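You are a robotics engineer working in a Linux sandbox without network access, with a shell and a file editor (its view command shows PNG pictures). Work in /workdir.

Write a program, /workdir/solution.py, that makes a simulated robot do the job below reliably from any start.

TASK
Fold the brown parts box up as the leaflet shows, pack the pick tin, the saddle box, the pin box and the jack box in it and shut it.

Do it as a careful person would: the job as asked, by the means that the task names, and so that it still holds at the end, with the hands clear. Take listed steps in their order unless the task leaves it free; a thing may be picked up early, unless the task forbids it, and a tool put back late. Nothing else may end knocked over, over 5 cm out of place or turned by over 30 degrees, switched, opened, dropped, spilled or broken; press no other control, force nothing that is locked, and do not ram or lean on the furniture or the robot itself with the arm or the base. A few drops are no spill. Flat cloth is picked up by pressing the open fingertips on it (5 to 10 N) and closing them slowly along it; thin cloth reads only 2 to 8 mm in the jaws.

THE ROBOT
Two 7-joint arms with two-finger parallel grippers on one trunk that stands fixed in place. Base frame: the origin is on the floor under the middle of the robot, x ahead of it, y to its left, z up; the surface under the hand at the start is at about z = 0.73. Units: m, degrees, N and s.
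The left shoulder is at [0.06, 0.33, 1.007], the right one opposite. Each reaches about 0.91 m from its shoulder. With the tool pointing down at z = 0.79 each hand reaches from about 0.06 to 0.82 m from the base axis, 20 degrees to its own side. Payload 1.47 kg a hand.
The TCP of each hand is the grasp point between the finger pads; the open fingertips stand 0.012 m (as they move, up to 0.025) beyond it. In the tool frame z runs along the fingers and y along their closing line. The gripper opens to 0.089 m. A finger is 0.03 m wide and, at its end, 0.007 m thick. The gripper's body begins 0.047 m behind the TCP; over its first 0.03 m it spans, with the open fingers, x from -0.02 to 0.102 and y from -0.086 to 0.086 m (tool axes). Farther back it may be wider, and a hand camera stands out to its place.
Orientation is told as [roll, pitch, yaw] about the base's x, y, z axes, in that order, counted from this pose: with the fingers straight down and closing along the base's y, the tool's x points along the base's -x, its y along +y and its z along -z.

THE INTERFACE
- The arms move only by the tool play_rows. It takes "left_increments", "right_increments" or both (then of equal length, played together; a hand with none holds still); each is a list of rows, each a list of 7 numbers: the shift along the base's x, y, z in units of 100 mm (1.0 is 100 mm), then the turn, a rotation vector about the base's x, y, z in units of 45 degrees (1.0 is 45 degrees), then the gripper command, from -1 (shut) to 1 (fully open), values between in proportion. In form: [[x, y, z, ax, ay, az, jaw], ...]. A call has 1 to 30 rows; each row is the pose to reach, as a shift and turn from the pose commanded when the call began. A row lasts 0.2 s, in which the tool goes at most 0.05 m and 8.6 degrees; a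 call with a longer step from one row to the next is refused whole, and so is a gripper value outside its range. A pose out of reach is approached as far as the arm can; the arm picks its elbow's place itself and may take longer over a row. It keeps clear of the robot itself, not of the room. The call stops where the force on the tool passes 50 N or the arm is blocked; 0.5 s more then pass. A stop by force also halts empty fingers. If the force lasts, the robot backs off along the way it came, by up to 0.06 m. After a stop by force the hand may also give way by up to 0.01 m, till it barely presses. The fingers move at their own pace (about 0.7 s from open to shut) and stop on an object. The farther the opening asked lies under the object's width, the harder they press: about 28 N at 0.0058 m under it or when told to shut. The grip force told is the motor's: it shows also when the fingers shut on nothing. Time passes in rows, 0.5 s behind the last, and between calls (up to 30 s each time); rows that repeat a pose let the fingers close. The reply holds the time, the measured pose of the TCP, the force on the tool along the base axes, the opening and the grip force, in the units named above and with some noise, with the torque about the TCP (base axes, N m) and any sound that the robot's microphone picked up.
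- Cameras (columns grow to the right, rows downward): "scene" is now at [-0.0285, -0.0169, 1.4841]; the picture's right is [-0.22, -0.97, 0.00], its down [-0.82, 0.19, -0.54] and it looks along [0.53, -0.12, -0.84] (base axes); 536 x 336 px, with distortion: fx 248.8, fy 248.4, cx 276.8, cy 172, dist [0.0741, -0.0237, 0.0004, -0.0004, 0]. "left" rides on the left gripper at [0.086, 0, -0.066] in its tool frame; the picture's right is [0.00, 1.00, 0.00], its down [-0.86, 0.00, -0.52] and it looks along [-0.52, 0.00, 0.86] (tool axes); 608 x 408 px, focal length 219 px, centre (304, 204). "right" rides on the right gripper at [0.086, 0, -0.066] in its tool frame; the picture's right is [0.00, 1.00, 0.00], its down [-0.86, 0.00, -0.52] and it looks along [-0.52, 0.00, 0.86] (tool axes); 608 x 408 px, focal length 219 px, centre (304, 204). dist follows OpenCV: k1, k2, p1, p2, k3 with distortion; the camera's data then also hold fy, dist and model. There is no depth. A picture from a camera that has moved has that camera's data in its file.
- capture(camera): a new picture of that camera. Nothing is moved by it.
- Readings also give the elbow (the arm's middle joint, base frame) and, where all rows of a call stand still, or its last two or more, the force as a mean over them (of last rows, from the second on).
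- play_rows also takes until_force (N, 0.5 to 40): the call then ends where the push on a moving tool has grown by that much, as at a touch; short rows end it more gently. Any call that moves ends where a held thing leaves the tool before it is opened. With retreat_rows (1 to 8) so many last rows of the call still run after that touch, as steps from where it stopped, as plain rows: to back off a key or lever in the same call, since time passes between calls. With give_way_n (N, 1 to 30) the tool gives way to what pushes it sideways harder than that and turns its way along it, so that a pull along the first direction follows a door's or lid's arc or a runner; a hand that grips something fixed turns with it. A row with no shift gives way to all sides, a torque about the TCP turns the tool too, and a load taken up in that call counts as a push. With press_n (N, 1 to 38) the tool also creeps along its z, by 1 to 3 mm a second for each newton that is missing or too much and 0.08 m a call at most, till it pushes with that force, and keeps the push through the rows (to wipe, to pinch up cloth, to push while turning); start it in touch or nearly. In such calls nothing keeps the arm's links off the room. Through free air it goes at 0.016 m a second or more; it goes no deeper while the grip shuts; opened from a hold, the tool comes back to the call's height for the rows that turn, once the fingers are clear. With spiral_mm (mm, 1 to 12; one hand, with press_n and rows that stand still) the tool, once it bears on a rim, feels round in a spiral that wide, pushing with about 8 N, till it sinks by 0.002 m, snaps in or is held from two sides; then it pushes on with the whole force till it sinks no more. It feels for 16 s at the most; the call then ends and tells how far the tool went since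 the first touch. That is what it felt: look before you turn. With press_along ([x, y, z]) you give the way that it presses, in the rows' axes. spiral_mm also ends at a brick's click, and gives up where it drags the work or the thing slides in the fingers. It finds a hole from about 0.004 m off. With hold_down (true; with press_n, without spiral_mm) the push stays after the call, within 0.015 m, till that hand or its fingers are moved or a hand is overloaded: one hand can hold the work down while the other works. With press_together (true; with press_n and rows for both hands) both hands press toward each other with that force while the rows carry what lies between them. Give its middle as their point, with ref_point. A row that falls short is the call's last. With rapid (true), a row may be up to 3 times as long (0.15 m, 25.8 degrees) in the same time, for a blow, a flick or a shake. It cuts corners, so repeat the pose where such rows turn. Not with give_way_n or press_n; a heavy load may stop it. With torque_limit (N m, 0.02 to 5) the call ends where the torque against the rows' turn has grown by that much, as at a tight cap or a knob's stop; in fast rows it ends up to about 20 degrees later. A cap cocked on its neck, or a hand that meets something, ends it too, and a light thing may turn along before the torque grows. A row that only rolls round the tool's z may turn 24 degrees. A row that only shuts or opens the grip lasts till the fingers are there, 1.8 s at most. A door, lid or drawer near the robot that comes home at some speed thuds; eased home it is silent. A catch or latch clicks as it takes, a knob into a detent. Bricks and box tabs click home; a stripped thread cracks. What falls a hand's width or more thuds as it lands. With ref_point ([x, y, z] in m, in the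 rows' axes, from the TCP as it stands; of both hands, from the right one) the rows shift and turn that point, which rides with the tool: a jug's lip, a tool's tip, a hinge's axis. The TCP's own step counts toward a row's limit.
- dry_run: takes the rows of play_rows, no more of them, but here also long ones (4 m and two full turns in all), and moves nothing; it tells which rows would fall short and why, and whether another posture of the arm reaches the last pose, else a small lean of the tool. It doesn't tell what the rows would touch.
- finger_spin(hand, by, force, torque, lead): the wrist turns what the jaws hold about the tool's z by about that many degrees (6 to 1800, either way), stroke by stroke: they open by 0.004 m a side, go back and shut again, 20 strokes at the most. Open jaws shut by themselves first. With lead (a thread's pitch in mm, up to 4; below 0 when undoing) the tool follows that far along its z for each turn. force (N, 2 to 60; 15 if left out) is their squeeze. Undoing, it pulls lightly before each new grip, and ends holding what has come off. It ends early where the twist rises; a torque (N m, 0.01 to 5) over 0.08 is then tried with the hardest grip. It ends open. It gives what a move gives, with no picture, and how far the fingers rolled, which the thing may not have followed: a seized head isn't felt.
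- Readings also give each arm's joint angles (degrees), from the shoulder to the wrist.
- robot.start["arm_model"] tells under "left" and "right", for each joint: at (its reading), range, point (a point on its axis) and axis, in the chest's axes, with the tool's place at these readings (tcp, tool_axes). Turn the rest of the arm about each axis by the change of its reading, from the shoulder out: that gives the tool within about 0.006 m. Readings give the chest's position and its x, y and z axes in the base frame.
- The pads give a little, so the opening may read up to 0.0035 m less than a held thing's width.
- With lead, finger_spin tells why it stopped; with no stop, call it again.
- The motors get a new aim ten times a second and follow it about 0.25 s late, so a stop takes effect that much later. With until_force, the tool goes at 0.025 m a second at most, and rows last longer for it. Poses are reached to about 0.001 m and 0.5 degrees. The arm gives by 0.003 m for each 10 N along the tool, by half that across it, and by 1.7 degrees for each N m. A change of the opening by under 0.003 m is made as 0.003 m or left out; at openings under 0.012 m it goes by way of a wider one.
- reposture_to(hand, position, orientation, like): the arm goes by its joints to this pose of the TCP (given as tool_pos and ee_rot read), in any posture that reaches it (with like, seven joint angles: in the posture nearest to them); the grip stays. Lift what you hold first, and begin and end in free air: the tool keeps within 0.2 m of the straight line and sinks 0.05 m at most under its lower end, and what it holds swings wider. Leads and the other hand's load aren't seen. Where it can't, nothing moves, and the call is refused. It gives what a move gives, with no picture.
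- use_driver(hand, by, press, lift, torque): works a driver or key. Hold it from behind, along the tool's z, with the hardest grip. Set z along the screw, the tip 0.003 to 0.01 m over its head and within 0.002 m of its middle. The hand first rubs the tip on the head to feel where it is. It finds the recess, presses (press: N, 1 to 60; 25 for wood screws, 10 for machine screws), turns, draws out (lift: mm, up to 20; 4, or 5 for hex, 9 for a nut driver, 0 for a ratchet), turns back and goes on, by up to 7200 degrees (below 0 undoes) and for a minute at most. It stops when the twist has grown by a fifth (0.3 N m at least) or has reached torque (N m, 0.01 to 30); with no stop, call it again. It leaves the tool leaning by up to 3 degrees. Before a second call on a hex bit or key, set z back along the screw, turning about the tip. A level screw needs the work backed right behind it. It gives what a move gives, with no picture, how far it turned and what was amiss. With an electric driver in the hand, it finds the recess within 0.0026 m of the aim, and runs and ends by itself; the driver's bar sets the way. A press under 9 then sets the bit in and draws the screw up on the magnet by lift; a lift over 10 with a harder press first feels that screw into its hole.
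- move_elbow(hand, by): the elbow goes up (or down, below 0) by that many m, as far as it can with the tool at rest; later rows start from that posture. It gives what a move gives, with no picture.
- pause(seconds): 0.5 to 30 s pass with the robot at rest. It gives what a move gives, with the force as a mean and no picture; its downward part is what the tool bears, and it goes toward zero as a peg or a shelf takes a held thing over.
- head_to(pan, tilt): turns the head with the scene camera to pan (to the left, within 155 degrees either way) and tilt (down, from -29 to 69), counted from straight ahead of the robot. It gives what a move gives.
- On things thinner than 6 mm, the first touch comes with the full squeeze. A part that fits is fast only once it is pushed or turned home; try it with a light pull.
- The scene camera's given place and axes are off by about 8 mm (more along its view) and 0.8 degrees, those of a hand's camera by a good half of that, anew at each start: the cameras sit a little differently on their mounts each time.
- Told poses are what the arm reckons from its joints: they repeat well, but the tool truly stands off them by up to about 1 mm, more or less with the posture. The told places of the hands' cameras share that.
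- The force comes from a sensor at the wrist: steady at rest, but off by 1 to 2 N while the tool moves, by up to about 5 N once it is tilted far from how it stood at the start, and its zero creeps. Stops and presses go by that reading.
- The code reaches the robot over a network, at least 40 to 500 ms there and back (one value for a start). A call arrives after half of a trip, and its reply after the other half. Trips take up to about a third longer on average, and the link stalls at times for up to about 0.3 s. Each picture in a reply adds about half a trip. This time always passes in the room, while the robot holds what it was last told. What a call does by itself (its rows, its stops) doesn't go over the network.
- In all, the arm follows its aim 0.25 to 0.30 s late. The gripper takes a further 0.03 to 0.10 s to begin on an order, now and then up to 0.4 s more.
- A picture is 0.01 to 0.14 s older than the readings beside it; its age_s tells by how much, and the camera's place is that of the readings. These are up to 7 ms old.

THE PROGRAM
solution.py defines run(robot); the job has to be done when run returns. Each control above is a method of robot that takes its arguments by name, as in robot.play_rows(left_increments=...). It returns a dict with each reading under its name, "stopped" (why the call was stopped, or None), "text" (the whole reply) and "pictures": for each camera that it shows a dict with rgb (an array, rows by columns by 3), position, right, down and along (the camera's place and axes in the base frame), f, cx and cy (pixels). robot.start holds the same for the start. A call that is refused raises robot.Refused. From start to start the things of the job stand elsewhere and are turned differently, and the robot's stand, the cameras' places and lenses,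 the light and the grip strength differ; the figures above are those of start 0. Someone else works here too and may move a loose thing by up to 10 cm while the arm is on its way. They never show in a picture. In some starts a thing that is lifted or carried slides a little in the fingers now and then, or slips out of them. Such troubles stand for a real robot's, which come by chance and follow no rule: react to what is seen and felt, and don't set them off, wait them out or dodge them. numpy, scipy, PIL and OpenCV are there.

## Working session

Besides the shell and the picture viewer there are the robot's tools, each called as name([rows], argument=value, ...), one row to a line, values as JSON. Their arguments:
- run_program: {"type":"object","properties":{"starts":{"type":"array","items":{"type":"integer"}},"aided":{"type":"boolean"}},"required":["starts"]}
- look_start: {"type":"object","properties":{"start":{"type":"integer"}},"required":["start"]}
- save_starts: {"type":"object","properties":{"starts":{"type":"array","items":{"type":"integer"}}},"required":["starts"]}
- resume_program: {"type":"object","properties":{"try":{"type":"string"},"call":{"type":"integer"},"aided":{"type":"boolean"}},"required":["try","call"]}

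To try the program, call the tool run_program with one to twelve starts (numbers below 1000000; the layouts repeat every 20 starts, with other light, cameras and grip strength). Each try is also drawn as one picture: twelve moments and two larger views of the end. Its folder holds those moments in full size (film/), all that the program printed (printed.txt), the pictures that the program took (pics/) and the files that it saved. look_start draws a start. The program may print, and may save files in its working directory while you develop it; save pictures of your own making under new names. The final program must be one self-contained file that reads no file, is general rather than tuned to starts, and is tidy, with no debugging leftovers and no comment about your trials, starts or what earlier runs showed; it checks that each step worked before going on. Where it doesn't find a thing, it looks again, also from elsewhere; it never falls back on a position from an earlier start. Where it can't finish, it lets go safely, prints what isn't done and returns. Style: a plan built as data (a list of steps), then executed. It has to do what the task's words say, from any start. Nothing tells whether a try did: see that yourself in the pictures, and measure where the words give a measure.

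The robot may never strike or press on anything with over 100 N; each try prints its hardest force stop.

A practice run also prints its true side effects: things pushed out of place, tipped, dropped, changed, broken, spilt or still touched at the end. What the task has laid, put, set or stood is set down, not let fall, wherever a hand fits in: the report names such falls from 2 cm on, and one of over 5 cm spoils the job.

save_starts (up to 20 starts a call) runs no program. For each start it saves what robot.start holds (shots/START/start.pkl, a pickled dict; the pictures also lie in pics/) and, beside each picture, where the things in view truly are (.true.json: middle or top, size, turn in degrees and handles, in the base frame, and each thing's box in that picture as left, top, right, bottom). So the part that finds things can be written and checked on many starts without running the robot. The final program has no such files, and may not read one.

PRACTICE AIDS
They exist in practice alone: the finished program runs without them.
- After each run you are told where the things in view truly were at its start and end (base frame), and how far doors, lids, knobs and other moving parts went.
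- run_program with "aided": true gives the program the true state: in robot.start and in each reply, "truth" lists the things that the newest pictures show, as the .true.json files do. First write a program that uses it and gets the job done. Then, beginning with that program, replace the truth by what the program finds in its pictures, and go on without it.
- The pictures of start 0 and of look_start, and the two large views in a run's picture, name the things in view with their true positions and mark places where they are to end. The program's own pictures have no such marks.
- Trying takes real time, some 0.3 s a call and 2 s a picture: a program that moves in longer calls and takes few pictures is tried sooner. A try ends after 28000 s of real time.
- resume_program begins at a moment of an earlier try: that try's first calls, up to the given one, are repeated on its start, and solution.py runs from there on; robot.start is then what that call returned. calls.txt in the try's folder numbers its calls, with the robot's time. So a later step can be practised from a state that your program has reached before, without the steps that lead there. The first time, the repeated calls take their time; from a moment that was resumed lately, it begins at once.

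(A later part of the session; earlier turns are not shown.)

```bash
cd /workdir && sed -n 1,420p src/job.py
```

```text
# ---------------------------------------------------------------- the job

ASIDE = -0.32


def finger_reach(direction, lean):
    """How far (mm) the shut, chamfered fingers stand out from their end's middle toward a bearing in the (y, z) plane."""
    corners = [side * across * unit(-lean) + back * unit(90 - lean) for across, back in ((4, 0), (13, 9), (13, 30)) for side in (-1, 1)]
    return max(corner @ unit(direction) for corner in corners)


def on_inner_wall(angles, along):
    """(d, z) at the front wall's crease of a point so far (mm) along the inner wall, for the three creases' angles."""
    return sum(length * unit(angle) for length, angle in zip((49, 6.9, along), np.cumsum(angles))) + (0, 1.5)


class Job:
    def __init__(self, robot):
        self.robot, self.arms, self.eyes = robot, Arms(robot), Eyes(robot)
        self.box, self.mat, self.views, self.parts = None, None, {}, {}
        self.carried, self.holder, self.wing_bends, self.attempt, self.acted = None, None, {}, 0, False

    # ------------------------------------------------------------ looking

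    def lookout(self, hand):
        """A pose high beside the box, from which the hand's camera sees all of it and the arm hides nothing."""
        points = np.array([(0.4, 0.08, 0)])
        if self.box:
            points = np.array([self.box.point(0, y) for y in ((0, 160) if self.box["back wall"] > 20 else (40,))])
        x = np.clip(points[:, 0].mean() + 0.07, 0.42, min(0.58, self.mat.far - 0.14) if self.mat else 0.5)
        y = SIGN[hand] * np.clip((SIGN[hand] * points[:, 1]).max() + 0.24, 0.12, 0.42)
        return Pose([x, y, TABLE + 0.22], tool(180, 20, 90 * SIGN[hand]), 0)

    def withdraw(self, *hands):
        """Lifts the hands clear and takes them to their lookouts."""
        arms = self.arms
        low = [h for h in hands if arms.aim[h].tip[2] < TABLE + 0.06]
        if low:
            arms.move({h: arms.aim[h].shifted(0.05 * UP) for h in low}, speed=0.12)
            arms.settle(*low)
        arms.go({h: self.lookout(h) for h in hands}, 190)
        self.holder = None

    def look(self, bent=()):
        """Finds the box and the angles of its creases; where it fails, the hands look from farther back and higher up."""
        self.withdraw(*HANDS)
        for hand in HANDS:
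            self.arms.straighten(hand, self.lookout(hand))
        for back, up in ((0, 0), (0.08, 0.03), (0.03, 0.09)):
            if back:
                self.arms.move({h: self.lookout(h).shifted((-back, 0, up)) for h in HANDS})
            self.views, self.parts = {camera: self.eyes.view(camera) for camera in ("scene", *HANDS)}, {}
            box = self.eyes.find_box(list(self.views.values()), self.box, bent)
            if box:
                self.box = box
                return
        raise Trouble("the box is not in sight")

    def part(self, name):
        """The part as the last look shows it, or None."""
        if name not in self.parts:
            self.parts[name] = self.eyes.find_part(list(self.views.values()), name, self.mat)
        return self.parts[name]

    def seek(self, name):
        """The part as the last look shows it, else as the right hand finds it from other places."""
        if not self.part(name):
            start = self.arms.aim[RIGHT]
            for x, y in ((0.38, -0.42), (0.38, -0.15), (0.52, -0.38), (0.5, -0.05)):
                self.arms.go({RIGHT: Pose([x, y, TABLE + 0.22], tool(180), 0)}, 220)
                self.parts[name] = self.eyes.find_part([self.eyes.view(RIGHT), self.eyes.view("scene")], name, self.mat)
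                if self.parts[name]:
                    break
            self.arms.go({RIGHT: start}, 220)
        if not self.part(name):
            raise Trouble(f"the {name} is not in sight")
        return self.part(name)

    def survey(self):
        """Finds the flat blank, sets the cameras right by it, and maps the mat."""
        arms, eyes = self.arms, self.eyes
        arms.note(self.robot.head_to(pan=(2, -8, 10)[self.attempt % 3], tilt=55))
        self.box = None
        for hand in HANDS:
            arms.straighten(hand, self.lookout(hand))
        self.look()
        views, target = list(self.views.values()), self.box.point(0, 50)
        for hand in HANDS:
            shoulder = arms.chain[hand].shoulder
            for turn in (50, 285):
                yaw = bearing(target - shoulder) + SIGN[hand] * turn
                reach = target[:2] - 0.035 * unit(yaw) - shoulder[:2]
                place = shoulder[:2] + reach * min(1, 0.56 / np.linalg.norm(reach))
                arms.go({hand: Pose([min(place[0], 0.52), place[1], TABLE + 0.2], tool(yaw), 0)}, 200)
                views.append(eyes.view(hand))
            if hand == RIGHT:
                views.append(eyes.view("scene"))
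            self.withdraw(hand)
        self.box = eyes.calibrate(views, self.box)
        parts = [eyes.find_part(views, name) for name in PARTS]
        if not all(parts):
            raise Trouble("not all the parts are in sight")
        self.mat = Mat([view for view in views if view.camera == "scene"], self.box, parts)
        eyes.table_edge = self.mat.near

    def approach(self, poses, height=100):
        """Takes the hands close to the box and makes sure that it has not been moved since the last look."""
        self.arms.go(poses, height)
        camera = next((h for h in HANDS if h not in poses and h != self.holder), "scene")
        if self.eyes.moved(self.views[camera], self.eyes.view(camera), self.box):
            raise Trouble("the box has been moved")

    def station(self, name):
        """Where the box is worked on, so that both hands reach and the lid stays clear of the leaflet."""
        near, far = self.mat.near, self.mat.far
        if name == "sides" and wrap(self.box.yaw) < 0:
            return Frame(min(max(0.42, near + 0.12), far - 0.32), 0.02, -90)
        if name == "sides":
            return Frame(min(max(0.45, near + 0.19), far - 0.21), 0.02, 90)
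        if name == "wings":
            return Frame(max(min(0.575, far - 0.1), near + 0.27), -0.01, 78)
        return Frame(max(0.45, near + 0.135), {"walls": 0.02, "flap": -0.06, "packing": -0.03}[name], 0)

    def stands_at(self, name):
        goal = self.station(name)
        return self.box.distance(goal) < 35 and abs(wrap(self.box.yaw - goal.yaw)) < 12

    # ------------------------------------------------------------ the parts

    def choose_grip(self, name, part, upright):
        """The tool's turn and lean on the part that is within reach and keeps clearest of other things."""
        others = [p for p in map(self.part, PARTS) if p and p is not self.part(name)]
        choices = []
        for turn in (90, -90) if upright else (0, 90, 180, -90):
            for lean in (0,) if upright else (0, 12, -12, 22, 32):
                pose = self.grip_pose(part, turn, lean, 14)
                across, camera = pose.axes[:, 1], pose.axes[:, 0]
                fingers = [pose.tip + side * across * (pose.gap / 2 + out * MM) + along * camera * MM
                           for side in (-1, 1) for out in (0, 12) for along in (-15, 0, 15)]
                squeeze = min((np.max(np.abs(p.local(f)[:2]) - np.array(p.size[:2]) / 2) for p in others for f in fingers), default=50)
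                body = pose.backed(65).tip
                room = min(self.mat.room(p) for p in (body + 0.1 * camera, body + 0.08 * across, body - 0.08 * across))
                cost = abs(lean) + 8 * max(0, 6 - squeeze) + 2000 * max(0, 0.025 - room)
                choices.append((cost + abs(self.arms.turn_of(RIGHT, pose.axes) + (250 if upright else 130)) / 40, turn, lean))
        for _, turn, lean in sorted(choices):
            pose = self.grip_pose(part, turn, lean, 14)
            if self.arms.chain[RIGHT].reaches(pose) and self.arms.chain[RIGHT].reaches(pose.backed(60)):
                return turn, lean
        raise Trouble(f"the {name} is out of reach")

    @staticmethod
    def grip_pose(part, turn, lean, slack):
        width = part.size[0 if turn % 180 else 1]
        return part.pose(0, 0, 4.5 + 15 * abs(unit(lean)[1]), tool(turn, lean, turn), width + slack)

    def pick_up(self, name, upright):
        """Grips the part after a last look from close above it; returns the part as found and the grip."""
        arms, part = self.arms, self.seek(name)
        for _ in range(4):
            grip = self.choose_grip(name, part, upright)
            arms.go({RIGHT: self.grip_pose(part, *grip, 20).backed(60)}, 90)
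            expected, part = part, self.eyes.find_part([self.eyes.view(RIGHT)], name, self.mat)
            if part is None:
                raise Trouble(f"the {name} is no longer where it was")
            part = Part(*part.origin[:2], expected.yaw + wrap(part.yaw - expected.yaw, 180), part.size)
            if part.distance(expected) < 12 and abs(part.yaw - expected.yaw) < 12:
                break
        else:
            raise Trouble(f"the {name} does not lie still")
        arms.move({RIGHT: self.grip_pose(part, *grip, 14).backed(22)}, speed=0.08)
        arms.move({RIGHT: self.grip_pose(part, *grip, 14)}, speed=0.025, until_force=10)
        arms.move({RIGHT: self.grip_pose(part, *grip, -8)}, rest=1)
        self.carried = name, part.size[0 if grip[0] % 180 else 1]
        self.check_grip()
        return part, grip

    def check_grip(self):
        name, width = self.carried
        if not -5 < self.arms.opening(RIGHT) - width < 3:
            raise Trouble(f"the {name} is not in the fingers")

    def put_down(self, pose, slack):
        """Lowers the carried part to the pose, which is on its support, and opens the fingers."""
        arms = self.arms
        self.check_grip()
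        arms.move({RIGHT: pose.shifted(0.021 * UP)}, speed=0.1, carrying=True)
        arms.lower(RIGHT, pose.tip[2] - 0.0005)
        self.check_grip()
        if arms.aim[RIGHT].tip[2] > pose.tip[2] + 0.013:
            raise Trouble(f"the {self.carried[0]} has met something on its way down")
        pose, self.carried = arms.aim[RIGHT].opened(self.carried[1] + slack), None
        arms.move({RIGHT: pose}, rest=1)
        arms.move({RIGHT: pose.backed(60)}, speed=0.12)

    def free_spot(self, name):
        """The place on the right of the mat, out of the folding's way, that is nearest to hand."""
        others = [p for p in map(self.part, PARTS) if p and p is not self.part(name)]
        first = max(0.35, self.mat.near + 0.07)
        spots = [Frame(x, y, 0) for x in np.arange(first, first + 0.3, 0.01) for y in np.arange(ASIDE - 0.025, -0.6, -0.01)]
        spots = [s for s in spots if self.mat.room(s.origin) > 0.09 and all(s.distance(p) > 88 for p in others)]
        if not spots:
            raise Trouble(f"there is no free place for the {name}")
        return min(spots, key=lambda s: s.origin[0] - 1.05 * s.origin[1])

    def set_aside(self, name):
        spot = self.free_spot(name)
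        part, grip = self.pick_up(name, upright=False)
        pose = self.grip_pose(Part(*spot.origin[:2], -90 - grip[0], part.size), *grip, -8)
        above = pose.shifted(0.024 * UP)
        self.arms.go({RIGHT: above}, (above.tip[2] - TABLE) / MM, carrying=True)
        self.put_down(pose, 14)

    def is_aside(self, name):
        place = self.seek(name).origin
        return place[1] < ASIDE and place[0] < 0.62 and self.mat.room(place) > 0.085

    def pack(self, name):
        """Carries the part low to the front wall, over it, and down to its place."""
        part, _ = self.pick_up(name, upright=True)
        (x, y), gap, arms, box = SLOTS[name], part.size[0] - 8, self.arms, self.box
        arms.go({RIGHT: box.pose(x, -120, 29, tool(90), gap)}, 29, carrying=True)
        self.check_grip()
        if self.eyes.moved(self.views[LEFT], self.eyes.view(LEFT), box):
            raise Trouble("the box has been moved")
        arms.move({RIGHT: [box.pose(x, -112, 61, tool(90), gap), box.pose(x, y, 61, tool(90), gap)]}, speed=0.15, carrying=True)
        self.put_down(box.pose(x, y, 7.5, tool(90), gap), 6)

    def is_packed(self, name):
        x, y, _ = self.box.local(self.seek(name).origin)
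        return abs(x) < 60 and abs(y - 2) < 46

    # ------------------------------------------------------------ ways to handle card

    def hold(self, hand, x, y, toward, lean=18, height=100, raised=0):
        """Presses the card on the table with shut fingers, and keeps that push while the other hand works.

        A lid that is raised by some angle is pushed down first; the tray then tips up behind it.
        """
        arms, box = self.arms, self.box
        touch = box.pose(x, y, 3 + 15 * unit(lean)[1], tool(toward + 180, lean, toward))
        angles = np.linspace(raised + 14, 8, 5) if raised > 10 else [0]
        way = [Pose(touch.swung(box.point(0, 69.1), box.axes[:, 0], a).tip + 0.012 * UP, touch.axes, 0) for a in angles]
        self.approach({hand: way[0]}, height)
        if raised > 10:
            arms.move({hand: way}, speed=0.06)
        free = arms.force(hand)
        arms.move({hand: [touch, touch.shifted(-0.014 * UP)]}, speed=0.03, rest=2)
        arms.move({hand: arms.aim[hand].shifted((arms.force(hand) - free) * (1, 1, 0) / 1600)}, rest=1)
        arms.play({hand: [arms.aim[hand]] * 3}, press_n=26, press_along=[0, 0, -1], hold_down=True)
        self.holder = hand

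    def hold_lid(self, hand, x, y, toward):
        box = self.box
        self.hold(hand, x, y, toward, lean=25, height=190, raised=box["back wall"] + box["lid"] - box["tray"])

    def pry(self, hinge, width, path, retreat, push):
        """Sets a fingertip on the table against a panel's edge and lifts the edge by friction along a path.

        Tells whether the edge stayed on the finger to the end.
        """
        arms, hand = self.arms, hinge.hand
        arms.go({hand: hinge.pose(width + 7, 20, 9, 50)}, 80)
        arms.move({hand: [hinge.pose(width + 7, z, 9, 50) for z in (8, -2)]}, speed=0.04)
        floor = hinge.outer_finger(arms.measured(hand))[1]
        arms.move({hand: hinge.pose(width + 5, floor - 1.5, 9, 50)})
        arms.move({hand: [hinge.pose(width + 5 + d, floor + z, lean, 50) for d, z, lean in path]},
                  speed=0.02, wait=9, press_n=push, press_along=(-hinge.out).tolist())
        loaded = arms.force(hand)
        arms.move({hand: retreat}, speed=0.045)
        arms.settle(hand)
        return (loaded - arms.force(hand)) @ hinge.out > 2

    def slip_under(self, hinge, width):
        """Slides the outer finger, as a ramp, under a panel's edge that stands ajar."""
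        arms, hand = self.arms, hinge.hand
        arms.move({hand: hinge.pose(width + 8, 5, 38, 30)}, speed=0.06, rest=1)
        free = arms.force(hand)
        arms.move({hand: hinge.pose(width - 9, 5, 38, 30)}, speed=0.04, rest=1)
        if (arms.force(hand) - free) @ hinge.out > 7:
            raise Trouble("the fingertip has met the card's edge")

    def lift(self, hinge, width, angle, push=12):
        """Gets the outer finger under a panel that stands at this angle, and raises it to 60 degrees."""
        arms, hand = self.arms, hinge.hand
        if angle < 10:
            path = [(*(width * (unit(a) - (1, 0))), 9 + 0.55 * a) for a in (12, 24, 36, 48)]
            self.pry(hinge, width, path, [hinge.under(40, width + 2, 38, 50), hinge.under(30, width + 20, 38, 40)], push)
        else:
            arms.go({hand: hinge.under(40, width + 22, 38, 30)}, 80)
        way = [hinge.under(40, width - 16, 38), hinge.under(60, 0.55 * width, 28)]
        if angle < 28:
            self.slip_under(hinge, width)
            way = [hinge.pose(width - 12, 5, 38, 30), hinge.under(25, width - 13, 38, 28)] + way
        arms.move({hand: way}, speed=0.04)

    def pinch(self, hand, pose, least=1.2, most=7):
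        self.arms.move({hand: pose}, rest=1)
        if not least < self.arms.opening(hand) < most:
            raise Trouble("the card is not between the fingers")

    def grab(self, hand, pose, height, **thickness):
        self.approach({hand: pose.opened(36).backed(50)}, height)
        self.arms.move({hand: pose.opened(36)}, speed=0.08)
        self.pinch(hand, pose, **thickness)

    def release(self, hand):
        pose = self.arms.aim[hand].opened(40)
        self.arms.move({hand: [pose, pose.backed(55)]}, speed=0.08)

    def drag(self, hand, goal):
        """Slides and turns the gripped box to the goal, keeping it off the leaflet."""
        box, grip, way = self.box, self.arms.aim[hand], []
        for part in np.linspace(0, 1, 9)[1:]:
            turn, place = part * wrap(goal.yaw - box.yaw), box.origin + part * (goal.origin - box.origin)
            ahead = (box.outline() @ rot("z", box.yaw + turn)[0]).max() * MM
            place[0] = min(place[0], self.mat.far - 0.025 - ahead)
            way.append(grip.swung(box.origin, UP, turn).shifted(place - box.origin))
        self.arms.move({hand: way}, speed=0.1, turn=30, carrying=True)
        self.box = Box(*place[:2], goal.yaw, box.angles)

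    def bring(self, name):
        """Takes the box by its right side wall to a station."""
        box = self.box
        hand = RIGHT if wrap(box.yaw) < -20 else LEFT
        if box.tipped:
            pose = box.pose(86.5, 18.6, 32, tool(90)).swung(box.point(0, 69.1, 1.5), box.axes[:, 0], -box["tray"])
            pose = Pose(pose.tip, box.axes @ tool(90, 18, 90), 0)
        else:
            pose = Hinge(box, (86.5, 0), 0, hand).astride(90, 0)
        self.grab(hand, pose, 180 if box["back wall"] > 20 else 100)
        self.drag(hand, self.station(name))
        self.release(hand)

    # ------------------------------------------------------------ the leaflet's steps

    def side_hinge(self, hand, flipped=False):
        """The side wall that faces this hand's way: its sign along the box's x, and its hinge."""
        side = 1 if SIGN[hand] * self.box.axes[1, 0] > 0 else -1
        return side, Hinge(self.box, (86.5 * side, 0), 90 - 90 * side, hand, flipped)

    def choose_side(self, hands):
        """The hand, and which way round, that has the easiest reach to its side wall; another one after failures."""
        choices = []
        for hand in hands:
            chain, hinge = self.arms.chain[hand], self.side_hinge(hand)[1]
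            q = chain.posture(hinge.pose(56, 0, 9, 50))
            for flipped in (False, True):
                hinge = self.side_hinge(hand, flipped)[1]
                way = [hinge.pose(58, 5, lean, 50) for lean in (9, 16, 24, 31, 38)] + [hinge.astride(a, 0) for a in (60, 70, 80, 90)]
                twisted = q is None or flipped != (abs(q[6]) > 90)
                ease = min(chain.ease(way[k]) for k in (0, 4, -1))
                choices.append((not self.arms.could_go(hand, way), twisted, -ease, hand, flipped))
        choices = [c for c in sorted(choices) if c[0] == min(choices)[0]]
        return choices[self.attempt // 3 % len(choices)][3:]

    def raise_side(self):
        """Raises a side wall and, by it, brings the blank to where both hands can work on it."""
        arms, box = self.arms, self.box
        up = [h for h in HANDS if box[SIDES[self.side_hinge(h)[0]]] > 30]
        hand, flipped = self.choose_side([OTHER[up[0]]] if up and self.stands_at("sides") else up[:1] or HANDS)
        side, hinge = self.side_hinge(hand, flipped)
        away = 90 + 90 * side
        self.hold(OTHER[hand], 0, 0, away + np.clip(wrap(-90 * SIGN[hand] - box.yaw - away), -25, 25))
        self.lift(hinge, 49.5, box[SIDES[side]], push=14)
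        arms.move({hand: hinge.under(70, 22, 20)}, speed=0.04)
        self.pinch(hand, hinge.astride(70, 0))
        self.withdraw(OTHER[hand])
        arms.move({hand: hinge.astride(90, 0)}, carrying=True)
        if not self.stands_at("sides"):
            self.drag(hand, self.station("sides"))
            hinge = self.side_hinge(hand, flipped)[1]
        arms.move({hand: hinge.astride(52, 0)}, turn=30)
        self.release(hand)

    def sides_up(self, count):
        return self.stands_at("sides") and sum(self.box[name] > 30 for name in SIDES.values()) >= count

    def crease_sides(self):
        """Both hands bend the side walls far inward, against each other, so that they spring back to upright."""
        arms, hinges = self.arms, {h: self.side_hinge(h)[1] for h in HANDS}

        def along(points):
            return {h: [hinge.centred(d, z, 15) for d, z in points] for h, hinge in hinges.items()}

        path = [(35, 18), (14, 21), (0, 23), (-12, 26), (-22, 28), (-29, 27), (-35.5, 20)]
        self.approach({h: way[0] for h, way in along([(62, 18)]).items()}, 80)
        arms.move(along(path), speed=0.05)
        arms.pause(7)
        arms.move(along(path[-2::-1]), speed=0.03)

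    def fold_ears(self, end):
        """Sweeps the two ears at the back (1) or the front (-1) inward, well past square."""
        arms, box, hand = self.arms, self.box, LEFT if end > 0 else RIGHT
        self.hold(OTHER[hand], 0, 4 - 4 * end, -90 * end, lean=22)
        for side in (-1, 1):
            def behind(angle, radius, offset):
                cos, sin = unit(angle)
                return box.pose(side * (87 + offset - 0.95 * radius * sin), end * (76.6 + radius * cos), 16, tool(90 * end + 180, 15, 90 * end))

            if box[EARS[side, end]] < 55:
                way = [behind(a, 44, 13) for a in (-20, 0, 30, 60, 85)] + [behind(a, 36, -13) for a in (100, 120, 146 + 8 * end)]
                arms.go({hand: behind(-48, 45, 13)}, 75)
                arms.move({hand: way}, speed=0.07)
                arms.pause(2)
                arms.move({hand: way[-2:-5:-1]}, speed=0.05)

    def ears_in(self, end):
        return all(self.box[EARS[side, end]] >= 55 for side in (-1, 1))

    def front_hinge(self):
        return Hinge(self.box, (0, -69.1), -90, RIGHT)

    def curl(self):
        """The angle between the front wall and the inner wall."""
        return self.box["wall top"] + self.box["inner wall"]

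    def crease_wall_top(self):
        """Overbends this crease first: the wall top must come down on the ears, and later drop the tabs into their slots.
```

```bash
cd /workdir && sed -n 420,663p src/job.py; cat src/log.py src/aided.py
```

```text
        The outer finger slides along the table to the crease; as the fingers shut, the inner one keeps the front wall flat.
        """
        arms, hinge = self.arms, self.front_hinge()
        self.hold(LEFT, 0, 18, 90)
        if on_inner_wall([self.box[name] for name in ROLL], 47)[1] < 15:
            path = (-2, 12, 10), (-6, 26, 14), (-14, 39, 19), (-25, 50, 25), (-31, 54, 28)
            for _ in range(3):
                if self.pry(hinge, 103, path, [hinge.pose(92, 46, 34, 50), hinge.pose(114, 45, 34, 50)], 8):
                    break
        else:
            arms.go({RIGHT: hinge.pose(118, 30, 38, 30)}, 80)
        self.slip_under(hinge, 106)
        arms.move({RIGHT: [hinge.pose(d, 4.5, 38, gap) for d, gap in ((75, 40), (60, 40), (51, 34), (50, 20), (50, 8))]}, speed=0.03)
        self.pinch(RIGHT, hinge.centred(50.5, 4.5, 36), most=15)
        arms.move({RIGHT: [hinge.centred(49.5, 3.5, 15), hinge.centred(48.5, 3.5, -10)]}, turn=20, carrying=True)
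        arms.pause(4)
        arms.move({RIGHT: hinge.centred(50, 4.5, 30)}, turn=20, carrying=True)
        self.release(RIGHT)

    def raise_front_wall(self):
        """Draws the front wall up by the inner wall, far enough for a fingertip to get under it."""
        arms, hinge, (front, top, inner) = self.arms, self.front_hinge(), (self.box[name] for name in ROLL)

        def astride(*angles):
            return hinge.centred(*on_inner_wall(angles, 24), 90 - sum(angles))

        self.hold(LEFT, 0, 18, 90)
        self.grab(RIGHT, astride(front, top, inner), 100)
        way = [astride(a, min(top, 100 - a - inner / 2), inner / 2) for a in np.linspace(front, 62, 6)[1:]]
        arms.move({RIGHT: way}, speed=0.04, turn=25, rest=8, carrying=True)
        arms.move({RIGHT: way[-2:1:-1]}, speed=0.04, turn=25, carrying=True)
        self.release(RIGHT)

    def roll_inner_wall(self):
        """One finger stands the front wall up, the other curls the inner wall down and squeezes its tabs home."""
        arms, hinge = self.arms, self.front_hinge()
        self.hold(LEFT, 0, 18, 90)
        arms.go({RIGHT: hinge.pose(70, 30, 50, 80)}, 130)
        arms.move({RIGHT: [hinge.pose(*p) for p in ((60, 8, 50, 80), (40, 9, 50, 80), (30, 26, 50, 80))]}, speed=0.05)
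        way = [hinge.pose(*p) for p in ((16, 33, 50, 80), (2, 36, 50, 80), (2, 34, 48, 58))]
        way += [hinge.spanning(*p) for p in (((-43, 53), (2, 22)), ((-41, 32), (1, 17)), ((-30, 16), (1, 10)),
                                             ((-23, 7), (1.5, 7)), ((-12, 7), (1.5, 7)), ((-4, 7), (-3, 7)))]
        arms.clicks = 0
        arms.move({RIGHT: way}, speed=0.03, turn=20)
        for lean in (7, 9, 11, 12):
            for rock in (lean, -6):
                middle = (arms.measured(RIGHT).tip - hinge.origin) @ hinge.out / MM
                arms.move({RIGHT: hinge.centred(middle, 7, rock)}, turn=15, rest=2)
            if arms.clicks > 1:
                break
        arms.move({RIGHT: hinge.centred(middle, 7, 0)}, turn=15, rest=2)
        self.release(RIGHT)

    def press_tabs_home(self):
        arms, hinge = self.arms, self.front_hinge()
        self.approach({RIGHT: hinge.centred(-7.5, 66, 0)})
        arms.move({RIGHT: [hinge.centred(-7.5, z, 0) for z in (58, 45)]}, speed=0.03, rest=3)

    def fold_back_wall(self):
        """Rolls the tray over onto its back wall, so that the table creases it, and leaves the lid lying flat."""
        arms, box = self.arms, self.box
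        grip, pivot, axis = box.pose(0, -65.6, 7, tool(180)), box.point(0, 69.1, 1.5), -box.axes[:, 0]

        def rolled(tray, hand, back, rise):
            pads = grip.backed(15).swung(pivot, axis, tray).tip + box.axes @ (0, -back, rise) * MM
            return Pose(pads, grip.swung(pivot, axis, hand).axes, 0).backed(-15)

        self.grab(LEFT, grip, 100, least=8, most=14)
        way = [rolled(*p) for p in ((15, 17, 8, 5), (30, 35, 20, 10), (45, 52, 34, 13), (62, 70, 50, 10), (76, 83, 64, 4),
                                    (86, 90, 70, -2), (96, 90, 70, -2))]
        for pose in way:
            arms.move({LEFT: pose}, speed=0.08, turn=20, carrying=True)
        arms.pause(5)
        arms.move({LEFT: [rolled(*p) for p in ((85, 83, 70, 0), (68, 68, 70, 0), (50, 50, 70, 0))]}, speed=0.08, turn=20, carrying=True)
        self.box = Box(*box.point(0, -70)[:2], box.yaw, box.angles)
        self.drag(LEFT, self.station("flap"))
        self.release(LEFT)

    def square_up(self, hinge, angle):
        """Bends a wing or the flap to square and lets it spring back."""
        self.lift(hinge, 41, angle)
        way = [hinge.under(*p) for p in ((40, 22.5, 38), (60, 22.5, 28), (80, 22.5, 10), (92, 22.5, 0))]
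        self.arms.move({hinge.hand: way[2:]}, speed=0.04)
        self.arms.move({hinge.hand: way[-2::-1] + [hinge.under(40, 57, 38)]}, speed=0.06)

    def fold_flap(self):
        """The flap gets only a light crease: its spring against the front wall is what keeps the lid shut."""
        self.hold_lid(RIGHT, -30, 195, 180)
        self.square_up(Hinge(self.box, (18, 246), 90, LEFT), self.box["lid flap"])

    def fold_wing(self, side):
        """Overbends a wing so that it springs back to square; farther each time that it has stayed short."""
        arms, hand, angle = self.arms, LEFT if side > 0 else RIGHT, self.box[WINGS[side]]
        hinge = Hinge(self.box, (82 * side, 196), 90 - 90 * side, hand)
        self.hold_lid(OTHER[hand], -40 * side, 185, 90 + 90 * side)
        if angle < 40:
            self.square_up(hinge, angle)
            arms.move({hand: [hinge.centred(57, 22, 20), hinge.centred(47, 14, 20)]}, speed=0.06)
        else:
            arms.go({hand: hinge.centred(50, 16, 20)}, 80)
        bend = self.wing_bends[side] = min(172, self.wing_bends[side] + 1.5 * (91.5 - angle)) if angle > 60 and side in self.wing_bends else 157
        way = [hinge.centred(26, 13, 18), hinge.centred(12, 15, 15)]
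        for radius, (cos, sin) in zip((17, 22, 25.4, 25.4), map(unit, np.linspace(110, bend, 4))):
            way.append(hinge.centred(radius * cos + 4 * sin + 4, radius * sin - 1.5 * cos + 2.5, 15))
        arms.move({hand: way}, speed=0.05)
        arms.pause(4)
        arms.move({hand: way[-2::-1]}, speed=0.025)

    def set_tray_down(self):
        """Turns the box back by a wing and raises the lid until the tray stands on its floor."""
        self.grab(LEFT, self.box.pose(82, 190, 16, tool(90, 15, 90)), 120)
        self.drag(LEFT, self.station("packing"))
        box, grip = self.box, self.arms.aim[LEFT]
        way = [grip.swung(box.point(0, 69.1, 1.5), box.axes[:, 0], part * box["tray"]) for part in (0.25, 0.5, 0.75, 1)]
        self.arms.move({LEFT: way}, speed=0.08, turn=20, carrying=True)
        self.release(LEFT)

    def shut_lid(self):
        """The left hand swings the lid over and backs the box; the right one steadies it, then tucks the flap in."""
        arms, box = self.arms, self.box
        behind, crease = Hinge(box, (0, 0), 90, LEFT), np.array([69.1, 50.4])

        def pushing(angle, radius, clear=0):
            point = (69.1, 1.5) + 48.9 * unit(min(angle, 90)) + radius * unit(angle)
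            return behind.centred(*(point + (1.5 + finger_reach(angle + 90, 45) + clear) * unit(angle - 90)), 45)

        def clamping(angle, depth):
            backstop = np.array([70.5, 45])
            start = crease + (1.5 - depth) * unit(angle - 90) - backstop
            along = start @ unit(angle)
            return behind.spanning(backstop + start + (np.sqrt(along ** 2 - start @ start + 76 ** 2) - along) * unit(angle), backstop)

        def tucking(angle, flap, clear=0):
            y, z = crease + 128 * unit(angle) + 32 * unit(angle + flap) + (1.5 + finger_reach(angle + flap + 90, -45) + clear) * unit(angle + flap - 90)
            return box.pose(0, y, max(z, 59), tool(180, 45, -90))

        def in_front(y, z, lean=52):
            return box.pose(0, y, z, tool(180, lean, -90))

        start = min(box["back wall"] + box["lid"] - 2, 80)
        self.approach({RIGHT: in_front(-60, 68), LEFT: pushing(start, 135, 45)}, 190)
        arms.move({RIGHT: [in_front(-60, 58), in_front(-60, 51)]}, speed=0.03, rest=2)
        arms.move({LEFT: pushing(start, 100, 8)}, speed=0.1)
        arms.move({LEFT: [pushing(a, np.interp(a, (41, 90, 138), (100, 80, 68))) for a in np.linspace(start + 6, 138, 9)]}, speed=0.08)
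        arms.move({LEFT: clamping(138, 0)}, speed=0.04)
        arms.move({RIGHT: [in_front(-61, 62), in_front(-100, 75), in_front(-100, 150, 45), tucking(138, 40, 10)]}, speed=0.1)
        free = arms.force(LEFT)
        for stages in (((138, 50), (139, 65), (140, 80), (142, 95), (145, 112)), ((150, 114), (155, 115)), ((159, 115), (164, 113))):
            arms.move({LEFT: [clamping(a, 1) for a, _ in stages], RIGHT: [tucking(*s) for s in stages]}, speed=0.04)
            if (arms.force(LEFT) - free)[2] > 12:
                raise Trouble("the lid is caught on a wall")
        arms.move({RIGHT: in_front(-100, 70, 45)}, speed=0.04)
        for angle in (170, 175, 180):
            arms.move({LEFT: clamping(angle, 1.5)}, speed=0.02)
            if (arms.force(LEFT) - free)[2] > 12:
                raise Trouble("the lid is caught on a wall")
        arms.pause(6)
        pose = arms.aim[LEFT]
        arms.move({LEFT: [pose.shifted(box.axes @ by * MM) for by in ((0, 6, 5), (0, 12, 35))]}, speed=0.015)

    def is_shut(self):
        return self.box["back wall"] + self.box["lid"] > 172 and self.box["lid flap"] > 65

    # ------------------------------------------------------------ running the plan

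    def let_go(self):
        """Sets down what is carried, frees both hands and draws them back."""
        arms = self.arms
        arms.settle(*HANDS)
        if self.carried and arms.opening(RIGHT) > self.carried[1] - 5:
            arms.lower(RIGHT, TABLE + 0.004)
        self.carried = None
        for hand in sorted(HANDS, key=lambda h: h == self.holder):
            pose = arms.aim[hand]
            if pose.tip[2] < TABLE + 0.19:
                if arms.opening(hand) > pose.gap / MM + 1.2:
                    pose = pose.opened(arms.opening(hand) + 16)
                arms.move({hand: [pose, pose.backed(50)]}, speed=0.06)
        arms.settle(*HANDS)

    def carry_out(self, step):
        """Repeats a step until its test holds on a fresh look; tells whether it came to that."""
        troubled = self.acted = False
        for attempt in range(step.tries + 1):
            try:
                if troubled:
                    self.let_go()
                if attempt and self.mat:
                    self.look(step.bends)
                troubled = False
                if step.done(self, *step.args):
                    return True
                if attempt < step.tries:
                    self.attempt = attempt
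                    step.act(self, *step.args)
                    self.acted = True
            except (Trouble, self.robot.Refused) as trouble:
                print(f"{step.name}: {trouble}")
                troubled = True
        return False


Step = namedtuple("Step", "name act done args bends tries", defaults=((), (), 5))

PLAN = [
    Step("find the blank", Job.survey, lambda job: job.mat is not None),
    *(Step(f"set the {name} aside", Job.set_aside, Job.is_aside, (name,)) for name in PARTS),
    Step("raise the first side", Job.raise_side, lambda job: job.sides_up(1), bends=tuple(SIDES.values()), tries=8),
    Step("raise the second side", Job.raise_side, lambda job: job.sides_up(2), bends=tuple(SIDES.values()), tries=8),
    Step("crease the sides", Job.crease_sides, lambda job: min(job.box[name] for name in SIDES.values()) > 78,
         bends=(*SIDES.values(), *EARS.values())),
    Step("turn the front to the right hand", Job.bring, Job.stands_at, ("walls",)),
    Step("fold the back ears in", Job.fold_ears, Job.ears_in, (1,), (EARS[-1, 1], EARS[1, 1])),
    Step("fold the front ears in", Job.fold_ears, Job.ears_in, (-1,), (EARS[-1, -1], EARS[1, -1])),
    Step("crease the wall top", Job.crease_wall_top, lambda job: job.curl() > 45, bends=ROLL),
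    Step("raise the front wall", Job.raise_front_wall, lambda job: job.box["front wall"] > 17, bends=ROLL),
    Step("roll the inner wall into its slots", Job.roll_inner_wall, lambda job: job.box["front wall"] > 78, bends=ROLL),
    Step("press the tabs home", Job.press_tabs_home, lambda job: job.box["front wall"] > 78 and (job.arms.clicks > 1 or job.acted), bends=ROLL),
    Step("fold the back wall up", Job.fold_back_wall, lambda job: job.box["back wall"] > 25, bends=("back wall", "tray")),
    Step("bring the flap to the left hand", Job.bring, Job.stands_at, ("flap",), ("tray",)),
    Step("fold the lid's flap", Job.fold_flap, lambda job: job.box["lid flap"] > 30, bends=("lid flap", "tray")),
    Step("turn the wings to the hands", Job.bring, Job.stands_at, ("wings",), ("tray",)),
    *(Step(f"fold the {name}", Job.fold_wing, lambda job, side: job.box[WINGS[side]] > 86.5, (side,), (name, "tray")) for side, name in WINGS.items()),
    Step("set the tray down", Job.set_tray_down, lambda job: not job.box.tipped, bends=("tray",)),
    Step("bring the tray to the parts", Job.bring, Job.stands_at, ("packing",)),
    Step("make sure of the tabs", Job.press_tabs_home, lambda job: job.box["front wall"] > 78 and job.acted, bends=ROLL),
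    *(Step(f"pack the {name}", Job.pack, Job.is_packed, (name,)) for name in PARTS),
    Step("shut the lid", Job.shut_lid, Job.is_shut, bends=("back wall", "lid")),
]


def run(robot):
    job = Job(robot)
    for index, step in enumerate(PLAN):
        if not job.carry_out(step):
            try:
                job.let_go()
                job.withdraw(*HANDS)
            except (Trouble, robot.Refused) as trouble:
                print(f"drawing back: {trouble}")
            print("Not done: " + "; ".join(s.name for s in PLAN[index:]))
            return
    print("The box is folded, packed and shut.")


# ================================================================ development only
import pickle, time
np.set_printoptions(precision=1, suppress=True, linewidth=200)
SH={'left side':'LS','right side':'RS','left front ear':'LFE','right front ear':'RFE','left back ear':'LBE','right back ear':'RBE','front wall':'FW','wall top':'WT','inner wall':'IW','back wall':'BW','lid':'LID','left lid wing':'LW','right lid wing':'RW','lid flap':'FL','tray':'TR'}
LOG=open('log.txt','w'); REC=[]; KNOWN={}; ST={'n':0,'t':0,'step':'','job':None}
def log(*a): print(*a,file=LOG,flush=True)
class Logged:
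    def __init__(s,robot): s.r=robot; s.start=robot.start; s.Refused=robot.Refused
    def __getattr__(s,n):
        def call(**k):
            r=getattr(s.r,n)(**k); ST['n']+=1
            if n=='dry_run': return r
            ST['t']=r.get('time_s',ST['t']); ST['reply']=r
            T=things(r); ch={k:T[k]['now'] for k in SH if k in T and abs(T[k]['now']-KNOWN.get(k,0))>1.5}; KNOWN.update({k:T[k]['now'] for k in SH if k in T})
            if n not in ('capture','dry_run'):
                import inspect
                where='/'.join(f'{f.function}' for f in inspect.stack()[1:7][::-1] if f.function not in ('play','move','carry_out','run','_co','carry'))
                log(f"#{ST['n']} {r.get('time_s')} {where} {[a for a in k if 'incr' not in a] or ''} {r.get('stopped') or ''} "+' '.join(f"\n     {h[0]} q={np.round(r[h+'_joint angles']).astype(int).tolist()} p={np.round(np.array(r[h+'_tool_pos'])*1e3,1).tolist()} f={r[h+'_ft_force']} o={r[h+'_opening']*1e3:.1f}" for h in HANDS if h+'_increments' in k or k.get('hand')==h or n=='pause' or 'press_n' in k or 'limit' in str(r.get('stopped')))+' '+str({a:v for a,v in r.items() if not any(w in a for w in ('left_','right_','time_s','chest','head','text','pictures','truth','stopped','joints allow'))} or ''))
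            if 'heard' in r.get('text',''): log('     HEARD',re.findall(r'heard:.*',r['text']),n)
            if ch: log('     T '+' '.join(f'{SH[k]}={v:.0f}' for k,v in ch.items()),[round(c*1e3) for c in T['brown parts box']['centre']]+[T['brown parts box']['yaw'],T['brown parts box']['tilt']] if 'brown parts box' in T else '')
            return r
        return call
def things(r):
    t=r.get('truth') or []
    return {x['name'].replace('brown parts box ',''):x for x in (t['things'] if isinstance(t,dict) else t) if x['name'].startswith('brown parts') or x['name'] in PARTS}
_view=Eyes.view
def view(self,camera):
    v=_view(self,camera); v.truth=things(ST['reply']); v.call=ST['n']; return v
Eyes.view=view
def true_box(views,old):
    T={}
    for v in views: T.update(v.truth)
    if 'brown parts box' not in T: return None
    b=T['brown parts box']; ang=dict(old.angles) if old else {}; ang.update(KNOWN)
    ang.update({k:T[k]['now'] for k in SH if k in T}); ang['tray']=b['tilt']
    flat={'left side':(-86.5,0),'right side':(86.5,0),'back wall':(0,69.1),'front wall':(0,-69.1)}
    lid={'back wall':(0,69.1),'lid':(0,118),'left lid wing':(-82,182),'right lid wing':(82,182),'lid flap':(0,246)}
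    P=lid if b['tilt']>10 else {**flat,**lid} if abs(ang.get('back wall',0))+abs(ang.get('lid',0))<3 else flat
    pts=[(v,T[k]['pivot'][:2]) for k,v in P.items() if k in T]+([((0,0),b['centre'][:2])] if b['tilt']<=10 else [])
    if not pts: pts=[((0,69.1-69.1*unit(b['tilt'])[0]),b['centre'][:2])]
    a=np.array([p[0] for p in pts])*MM; c=np.array([p[1] for p in pts]); am,cm=a.mean(0),c.mean(0); H=(a-am).T@(c-cm); yaw=b['yaw']
    if len(pts)>2: yaw+=np.clip(wrap(np.degrees(np.arctan2(H[0,1]-H[1,0],H[0,0]+H[1,1]))-yaw),-.5,.5)
    return Box(*(cm-rot('z',yaw)[:2,:2]@am),yaw,ang)
def true_part(views,name):
    for v in views:
        if name in v.truth:
            t=v.truth[name]
            if t['tilt']>10: log('TILTED',t)
            return Part(*t['centre'][:2],t['yaw'],PARTS[name])
def record(kind,views,**more):
    REC.append(dict(kind=kind,step=ST['step'],calls=[(v.call,v.camera) for v in views],truth=[v.truth for v in views],**more)); pickle.dump(REC,open('rec.pkl','wb'))
def plain(b): return b and (b.origin[0],b.origin[1],b.yaw,dict(b.angles))
SEEN={}
def state(b):
    now={SH[k]:round(v) for k,v in b.angles.items() if k in SH and abs(v-SEEN.get(SH[k],0))>2.5}; SEEN.update(now)
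    return f"({b.origin[0]*1e3:.0f},{b.origin[1]*1e3:.0f},{b.yaw:.0f}) "+' '.join(f'{k}={v}' for k,v in now.items())
_fb,_fp,_cal,_mv,_fit,_search=Eyes.find_box,Eyes.find_part,Eyes.calibrate,Eyes.moved,Eyes.fit,Eyes.search
def fit(self,*a,**k):
    r=_fit(self,*a,**k); ST['share']=r[0]; return r
def search(*a):
    ST['searched']=True; return _search(*a)
def versus(b,t):
    if t is None: return ''
    e=(b.origin-t.origin)[:2]*1e3
    return f" | err {e[0]:.1f},{e[1]:.1f},{wrap(b.yaw-t.yaw):.1f} "+' '.join(f'{SH[k]}={t[k]:.0f}{b[k]-t[k]:+.0f}' for k in SH if abs(b[k]-t[k])>(4.5 if 'ear' not in k and k not in ROLL[1:] else 22))
def find_box(self,views,old,bent=()):
    ST['searched']=False; b=_fb(self,views,old,bent); t=true_box(views,None); record('box',views,old=plain(old),true=plain(t),bent=bent,got=plain(b))
    log('LOOK',ST['step'],'|',b and state(b)+f" s{ST['share']:.2f}"+' SEARCH'*ST['searched']+versus(b,t)); return b
def find_part(self,views,name,mat=None):
    p=_fp(self,views,name,mat); t=true_part(views,name); record('part',views,name=name,got=p and (*p.origin[:2],p.yaw))
    e=p and t and np.r_[(p.origin-t.origin)[:2]*1e3,wrap(p.yaw-t.yaw,180)]
    if p is None or len(views)==1 or t and (np.linalg.norm(e[:2])>8 or abs(e[2])>10): log('PART',name,len(views),p and np.r_[p.origin[:2]*1e3,p.yaw],'err',e,'true',t and t.origin[:2]*1e3)
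    return p
def calibrate(self,views,box):
    t=true_box(views,None); record('cal',views,true=plain(t),old=plain(box)); b=_cal(self,views,box); log('CAL',f"s{ST['share']:.2f}",versus(b,t)); return b
def moved(before,now,box):
    m=_mv(before,now,box); record('moved',[before,now],moved=m,box=plain(box))
    if m: log('MOVED',now.camera)
    return m
Eyes.find_box,Eyes.find_part,Eyes.calibrate,Eyes.moved,Eyes.fit,Eyes.search=find_box,find_part,calibrate,staticmethod(moved),fit,staticmethod(search)
_co=Job.carry_out
def carry(self,step):
    ST['step']=step.name; ST['job']=self; log(f"== {step.name} (after call {ST['n']})")
    pickle.dump(dict(box=plain(self.box),mat=self.mat and self.mat.__dict__,clicks=self.arms.clicks,bends=self.wing_bends,call=ST['n'],eyes={k:v for k,v in self.eyes.__dict__.items() if k!='robot'}),open(f'step{PLAN.index(step):02d}.pkl','wb'))
    ok=_co(self,step)
    if step is PLAN[0] and ok: log(f'mat {self.mat.near:.3f} {self.mat.far:.3f}')
    return ok
Job.carry_out=carry
_run=run
def run(robot):
    robot=Logged(robot)
    if RESUME:
        d=pickle.load(open(f'/workdir/runs/{RESUME[0]}/step{RESUME[1]:02d}.pkl','rb')); job=Job(robot); ST['n']=d['call']
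        job.box=Box(*d['box']); job.mat=Mat.__new__(Mat); job.mat.__dict__.update(d['mat']); job.arms.clicks=d.get('clicks',0); job.wing_bends=d['bends']; job.eyes.__dict__.update(d['eyes']); job.look()
        for step in PLAN[RESUME[1]:STOP]:
            if not job.carry_out(step): print('FAILED',step.name); break
    else:
        if STOP: del PLAN[STOP:]
        _run(robot)
    print('sim',round(ST['t']),'calls',ST['n'])
def find_box(self,views,old,bent=()):
    b=true_box(views,old); record('box',views,old=plain(old),true=plain(b),bent=bent); log('LOOK',ST['step'],'|',b and state(b)); return b
Eyes.find_box=find_box
Eyes.find_part=lambda self,views,name,mat=None: true_part(views,name)
Eyes.moved=staticmethod(lambda *a: False)
```

resume_program(try="078_start10", call=79, aided=true)

```text
start 10: the program ran to its end; ended at 269 s after 95 calls; force stops 2, the hardest at 50 N; side effects: none; picture: runs/084_start10/film.png
truly, at the start (base frame, m): brown parts box middle [0.527, 0.101, 0.732], turned -30.0 degrees; pick tin middle [0.631, -0.115, 0.738], turned 94.0 degrees; brown parts box inside top [0.528, 0.103, 0.733], turned -30.0 degrees; saddle box middle [0.694, -0.202, 0.738], turned -174.0 degrees; pin box middle [0.559, -0.152, 0.738], turned 62.0 degrees; jack box middle [0.761, -0.03, 0.739], turned 43.0 degrees; brown parts box left side middle [0.431, 0.157, 0.732], turned to -0.0 degrees (shut 90.0, open 0.0); brown parts box left front ear middle [0.383, 0.075, 0.732], turned to -0.0 degrees (shut 90.0, open 0.0); brown parts box front wall middle [0.48, 0.02, 0.732], turned to -0.0 degrees (shut 90.0, open 0.0); brown parts box wall top middle [0.466, -0.004, 0.732], turned to 0.0 degrees (shut 90.0, open 0.0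); brown parts box left back ear middle [0.478, 0.238, 0.732], turned to -0.0 degrees (shut 90.0, open 0.0); brown parts box inner wall middle [0.452, -0.028, 0.732], turned to 0.0 degrees (shut 90.0, open 0.0); brown parts box back wall middle [0.574, 0.182, 0.732], turned to -0.1 degrees (shut 90.0, open 0.0); thumb nut middle [0.658, -0.572, 0.896], turned -90.0 degrees; brown parts box right side middle [0.623, 0.045, 0.732], turned to -0.0 degrees (shut 90.0, open 0.0); brown parts box right front ear middle [0.575, -0.037, 0.732], turned to -0.0 degrees (shut 90.0, open 0.0)
truly, at the end (base frame, m): brown parts box middle [0.539, 0.096, 0.731], turned -30.0 degrees; pick tin middle [0.421, -0.435, 0.738], turned 90.0 degrees; brown parts box inside top [0.54, 0.097, 0.733], turned -30.0 degrees; saddle box middle [0.421, -0.345, 0.738], turned -90.0 degrees; pin box middle [0.51, -0.344, 0.738], turned 90.0 degrees; jack box middle [0.6, -0.346, 0.739], turned 90.0 degrees; brown parts box left lid wing middle [0.545, 0.307, 0.732], turned to 0.0 degrees (shut 90.0, open 0.0); brown parts box right front ear middle [0.588, -0.042, 0.732], turned to 0.2 degrees (shut 90.0, open 0.0); brown parts box lid flap middle [0.673, 0.326, 0.732], turned to -0.0 degrees (shut 90.0, open 0.0); brown parts box lid middle [0.631, 0.254, 0.732], turned to -0.0 degrees (shut 90.0, open 0.0); folded teal t-shirt middle [0.683, 0.533, 0.761], turned -89.0 degrees; brown parts box inner wall middle [0.465, -0.033, 0.732], turned to -0.0 degrees (shut 90.0, open 0.0); brown parts box wall top middle [0.478, -0.009, 0.732], turned to -0.0 degrees (shut 90.0, open 0.0); brown parts box front wall middle [0.492, 0.015, 0.732], turned to 0.0 degrees (shut 90.0, open 0.0); brown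 parts box left back ear middle [0.49, 0.232, 0.732], turned to 0.1 degrees (shut 90.0, open 0.0); brown parts box right side middle [0.636, 0.04, 0.732], turned to 0.3 degrees (shut 90.0, open 0.0)
truly, parts that move: brown parts box left side turns from 90 (shut) to 0 (open) degrees: -0 at the start, -0 to 13.1 on the way, 0 at the end; brown parts box left front ear turns from 90 (shut) to 0 (open) degrees: -0 at the start, -0 to 0.1 on the way, 0.1 at the end; brown parts box front wall turns from 90 (shut) to 0 (open) degrees: -0 at the start, -0 to 0.1 on the way, 0 at the end; brown parts box wall top turns from 90 (shut) to 0 (open) degrees: 0 at the start, 0 to 0 on the way, -0 at the end; brown parts box left back ear turns from 90 (shut) to 0 (open) degrees: -0 at the start, -0 to 0.1 on the way, 0.1 at the end; brown parts box inner wall turns from 90 (shut) to 0 (open) degrees: 0 at the start, 0 to 0 on the way, -0 at the end; brown parts box back wall turns from 90 (shut) to 0 (open) degrees: -0.1 at the start, -0.1 to 0.1 on the way, 0 at the end; brown parts box right side turns from 90 (shut) to 0 (open) degrees: -0 at the start, -0 to 0.3 on the way, 0.3 at the end
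sim 267 calls 174
```

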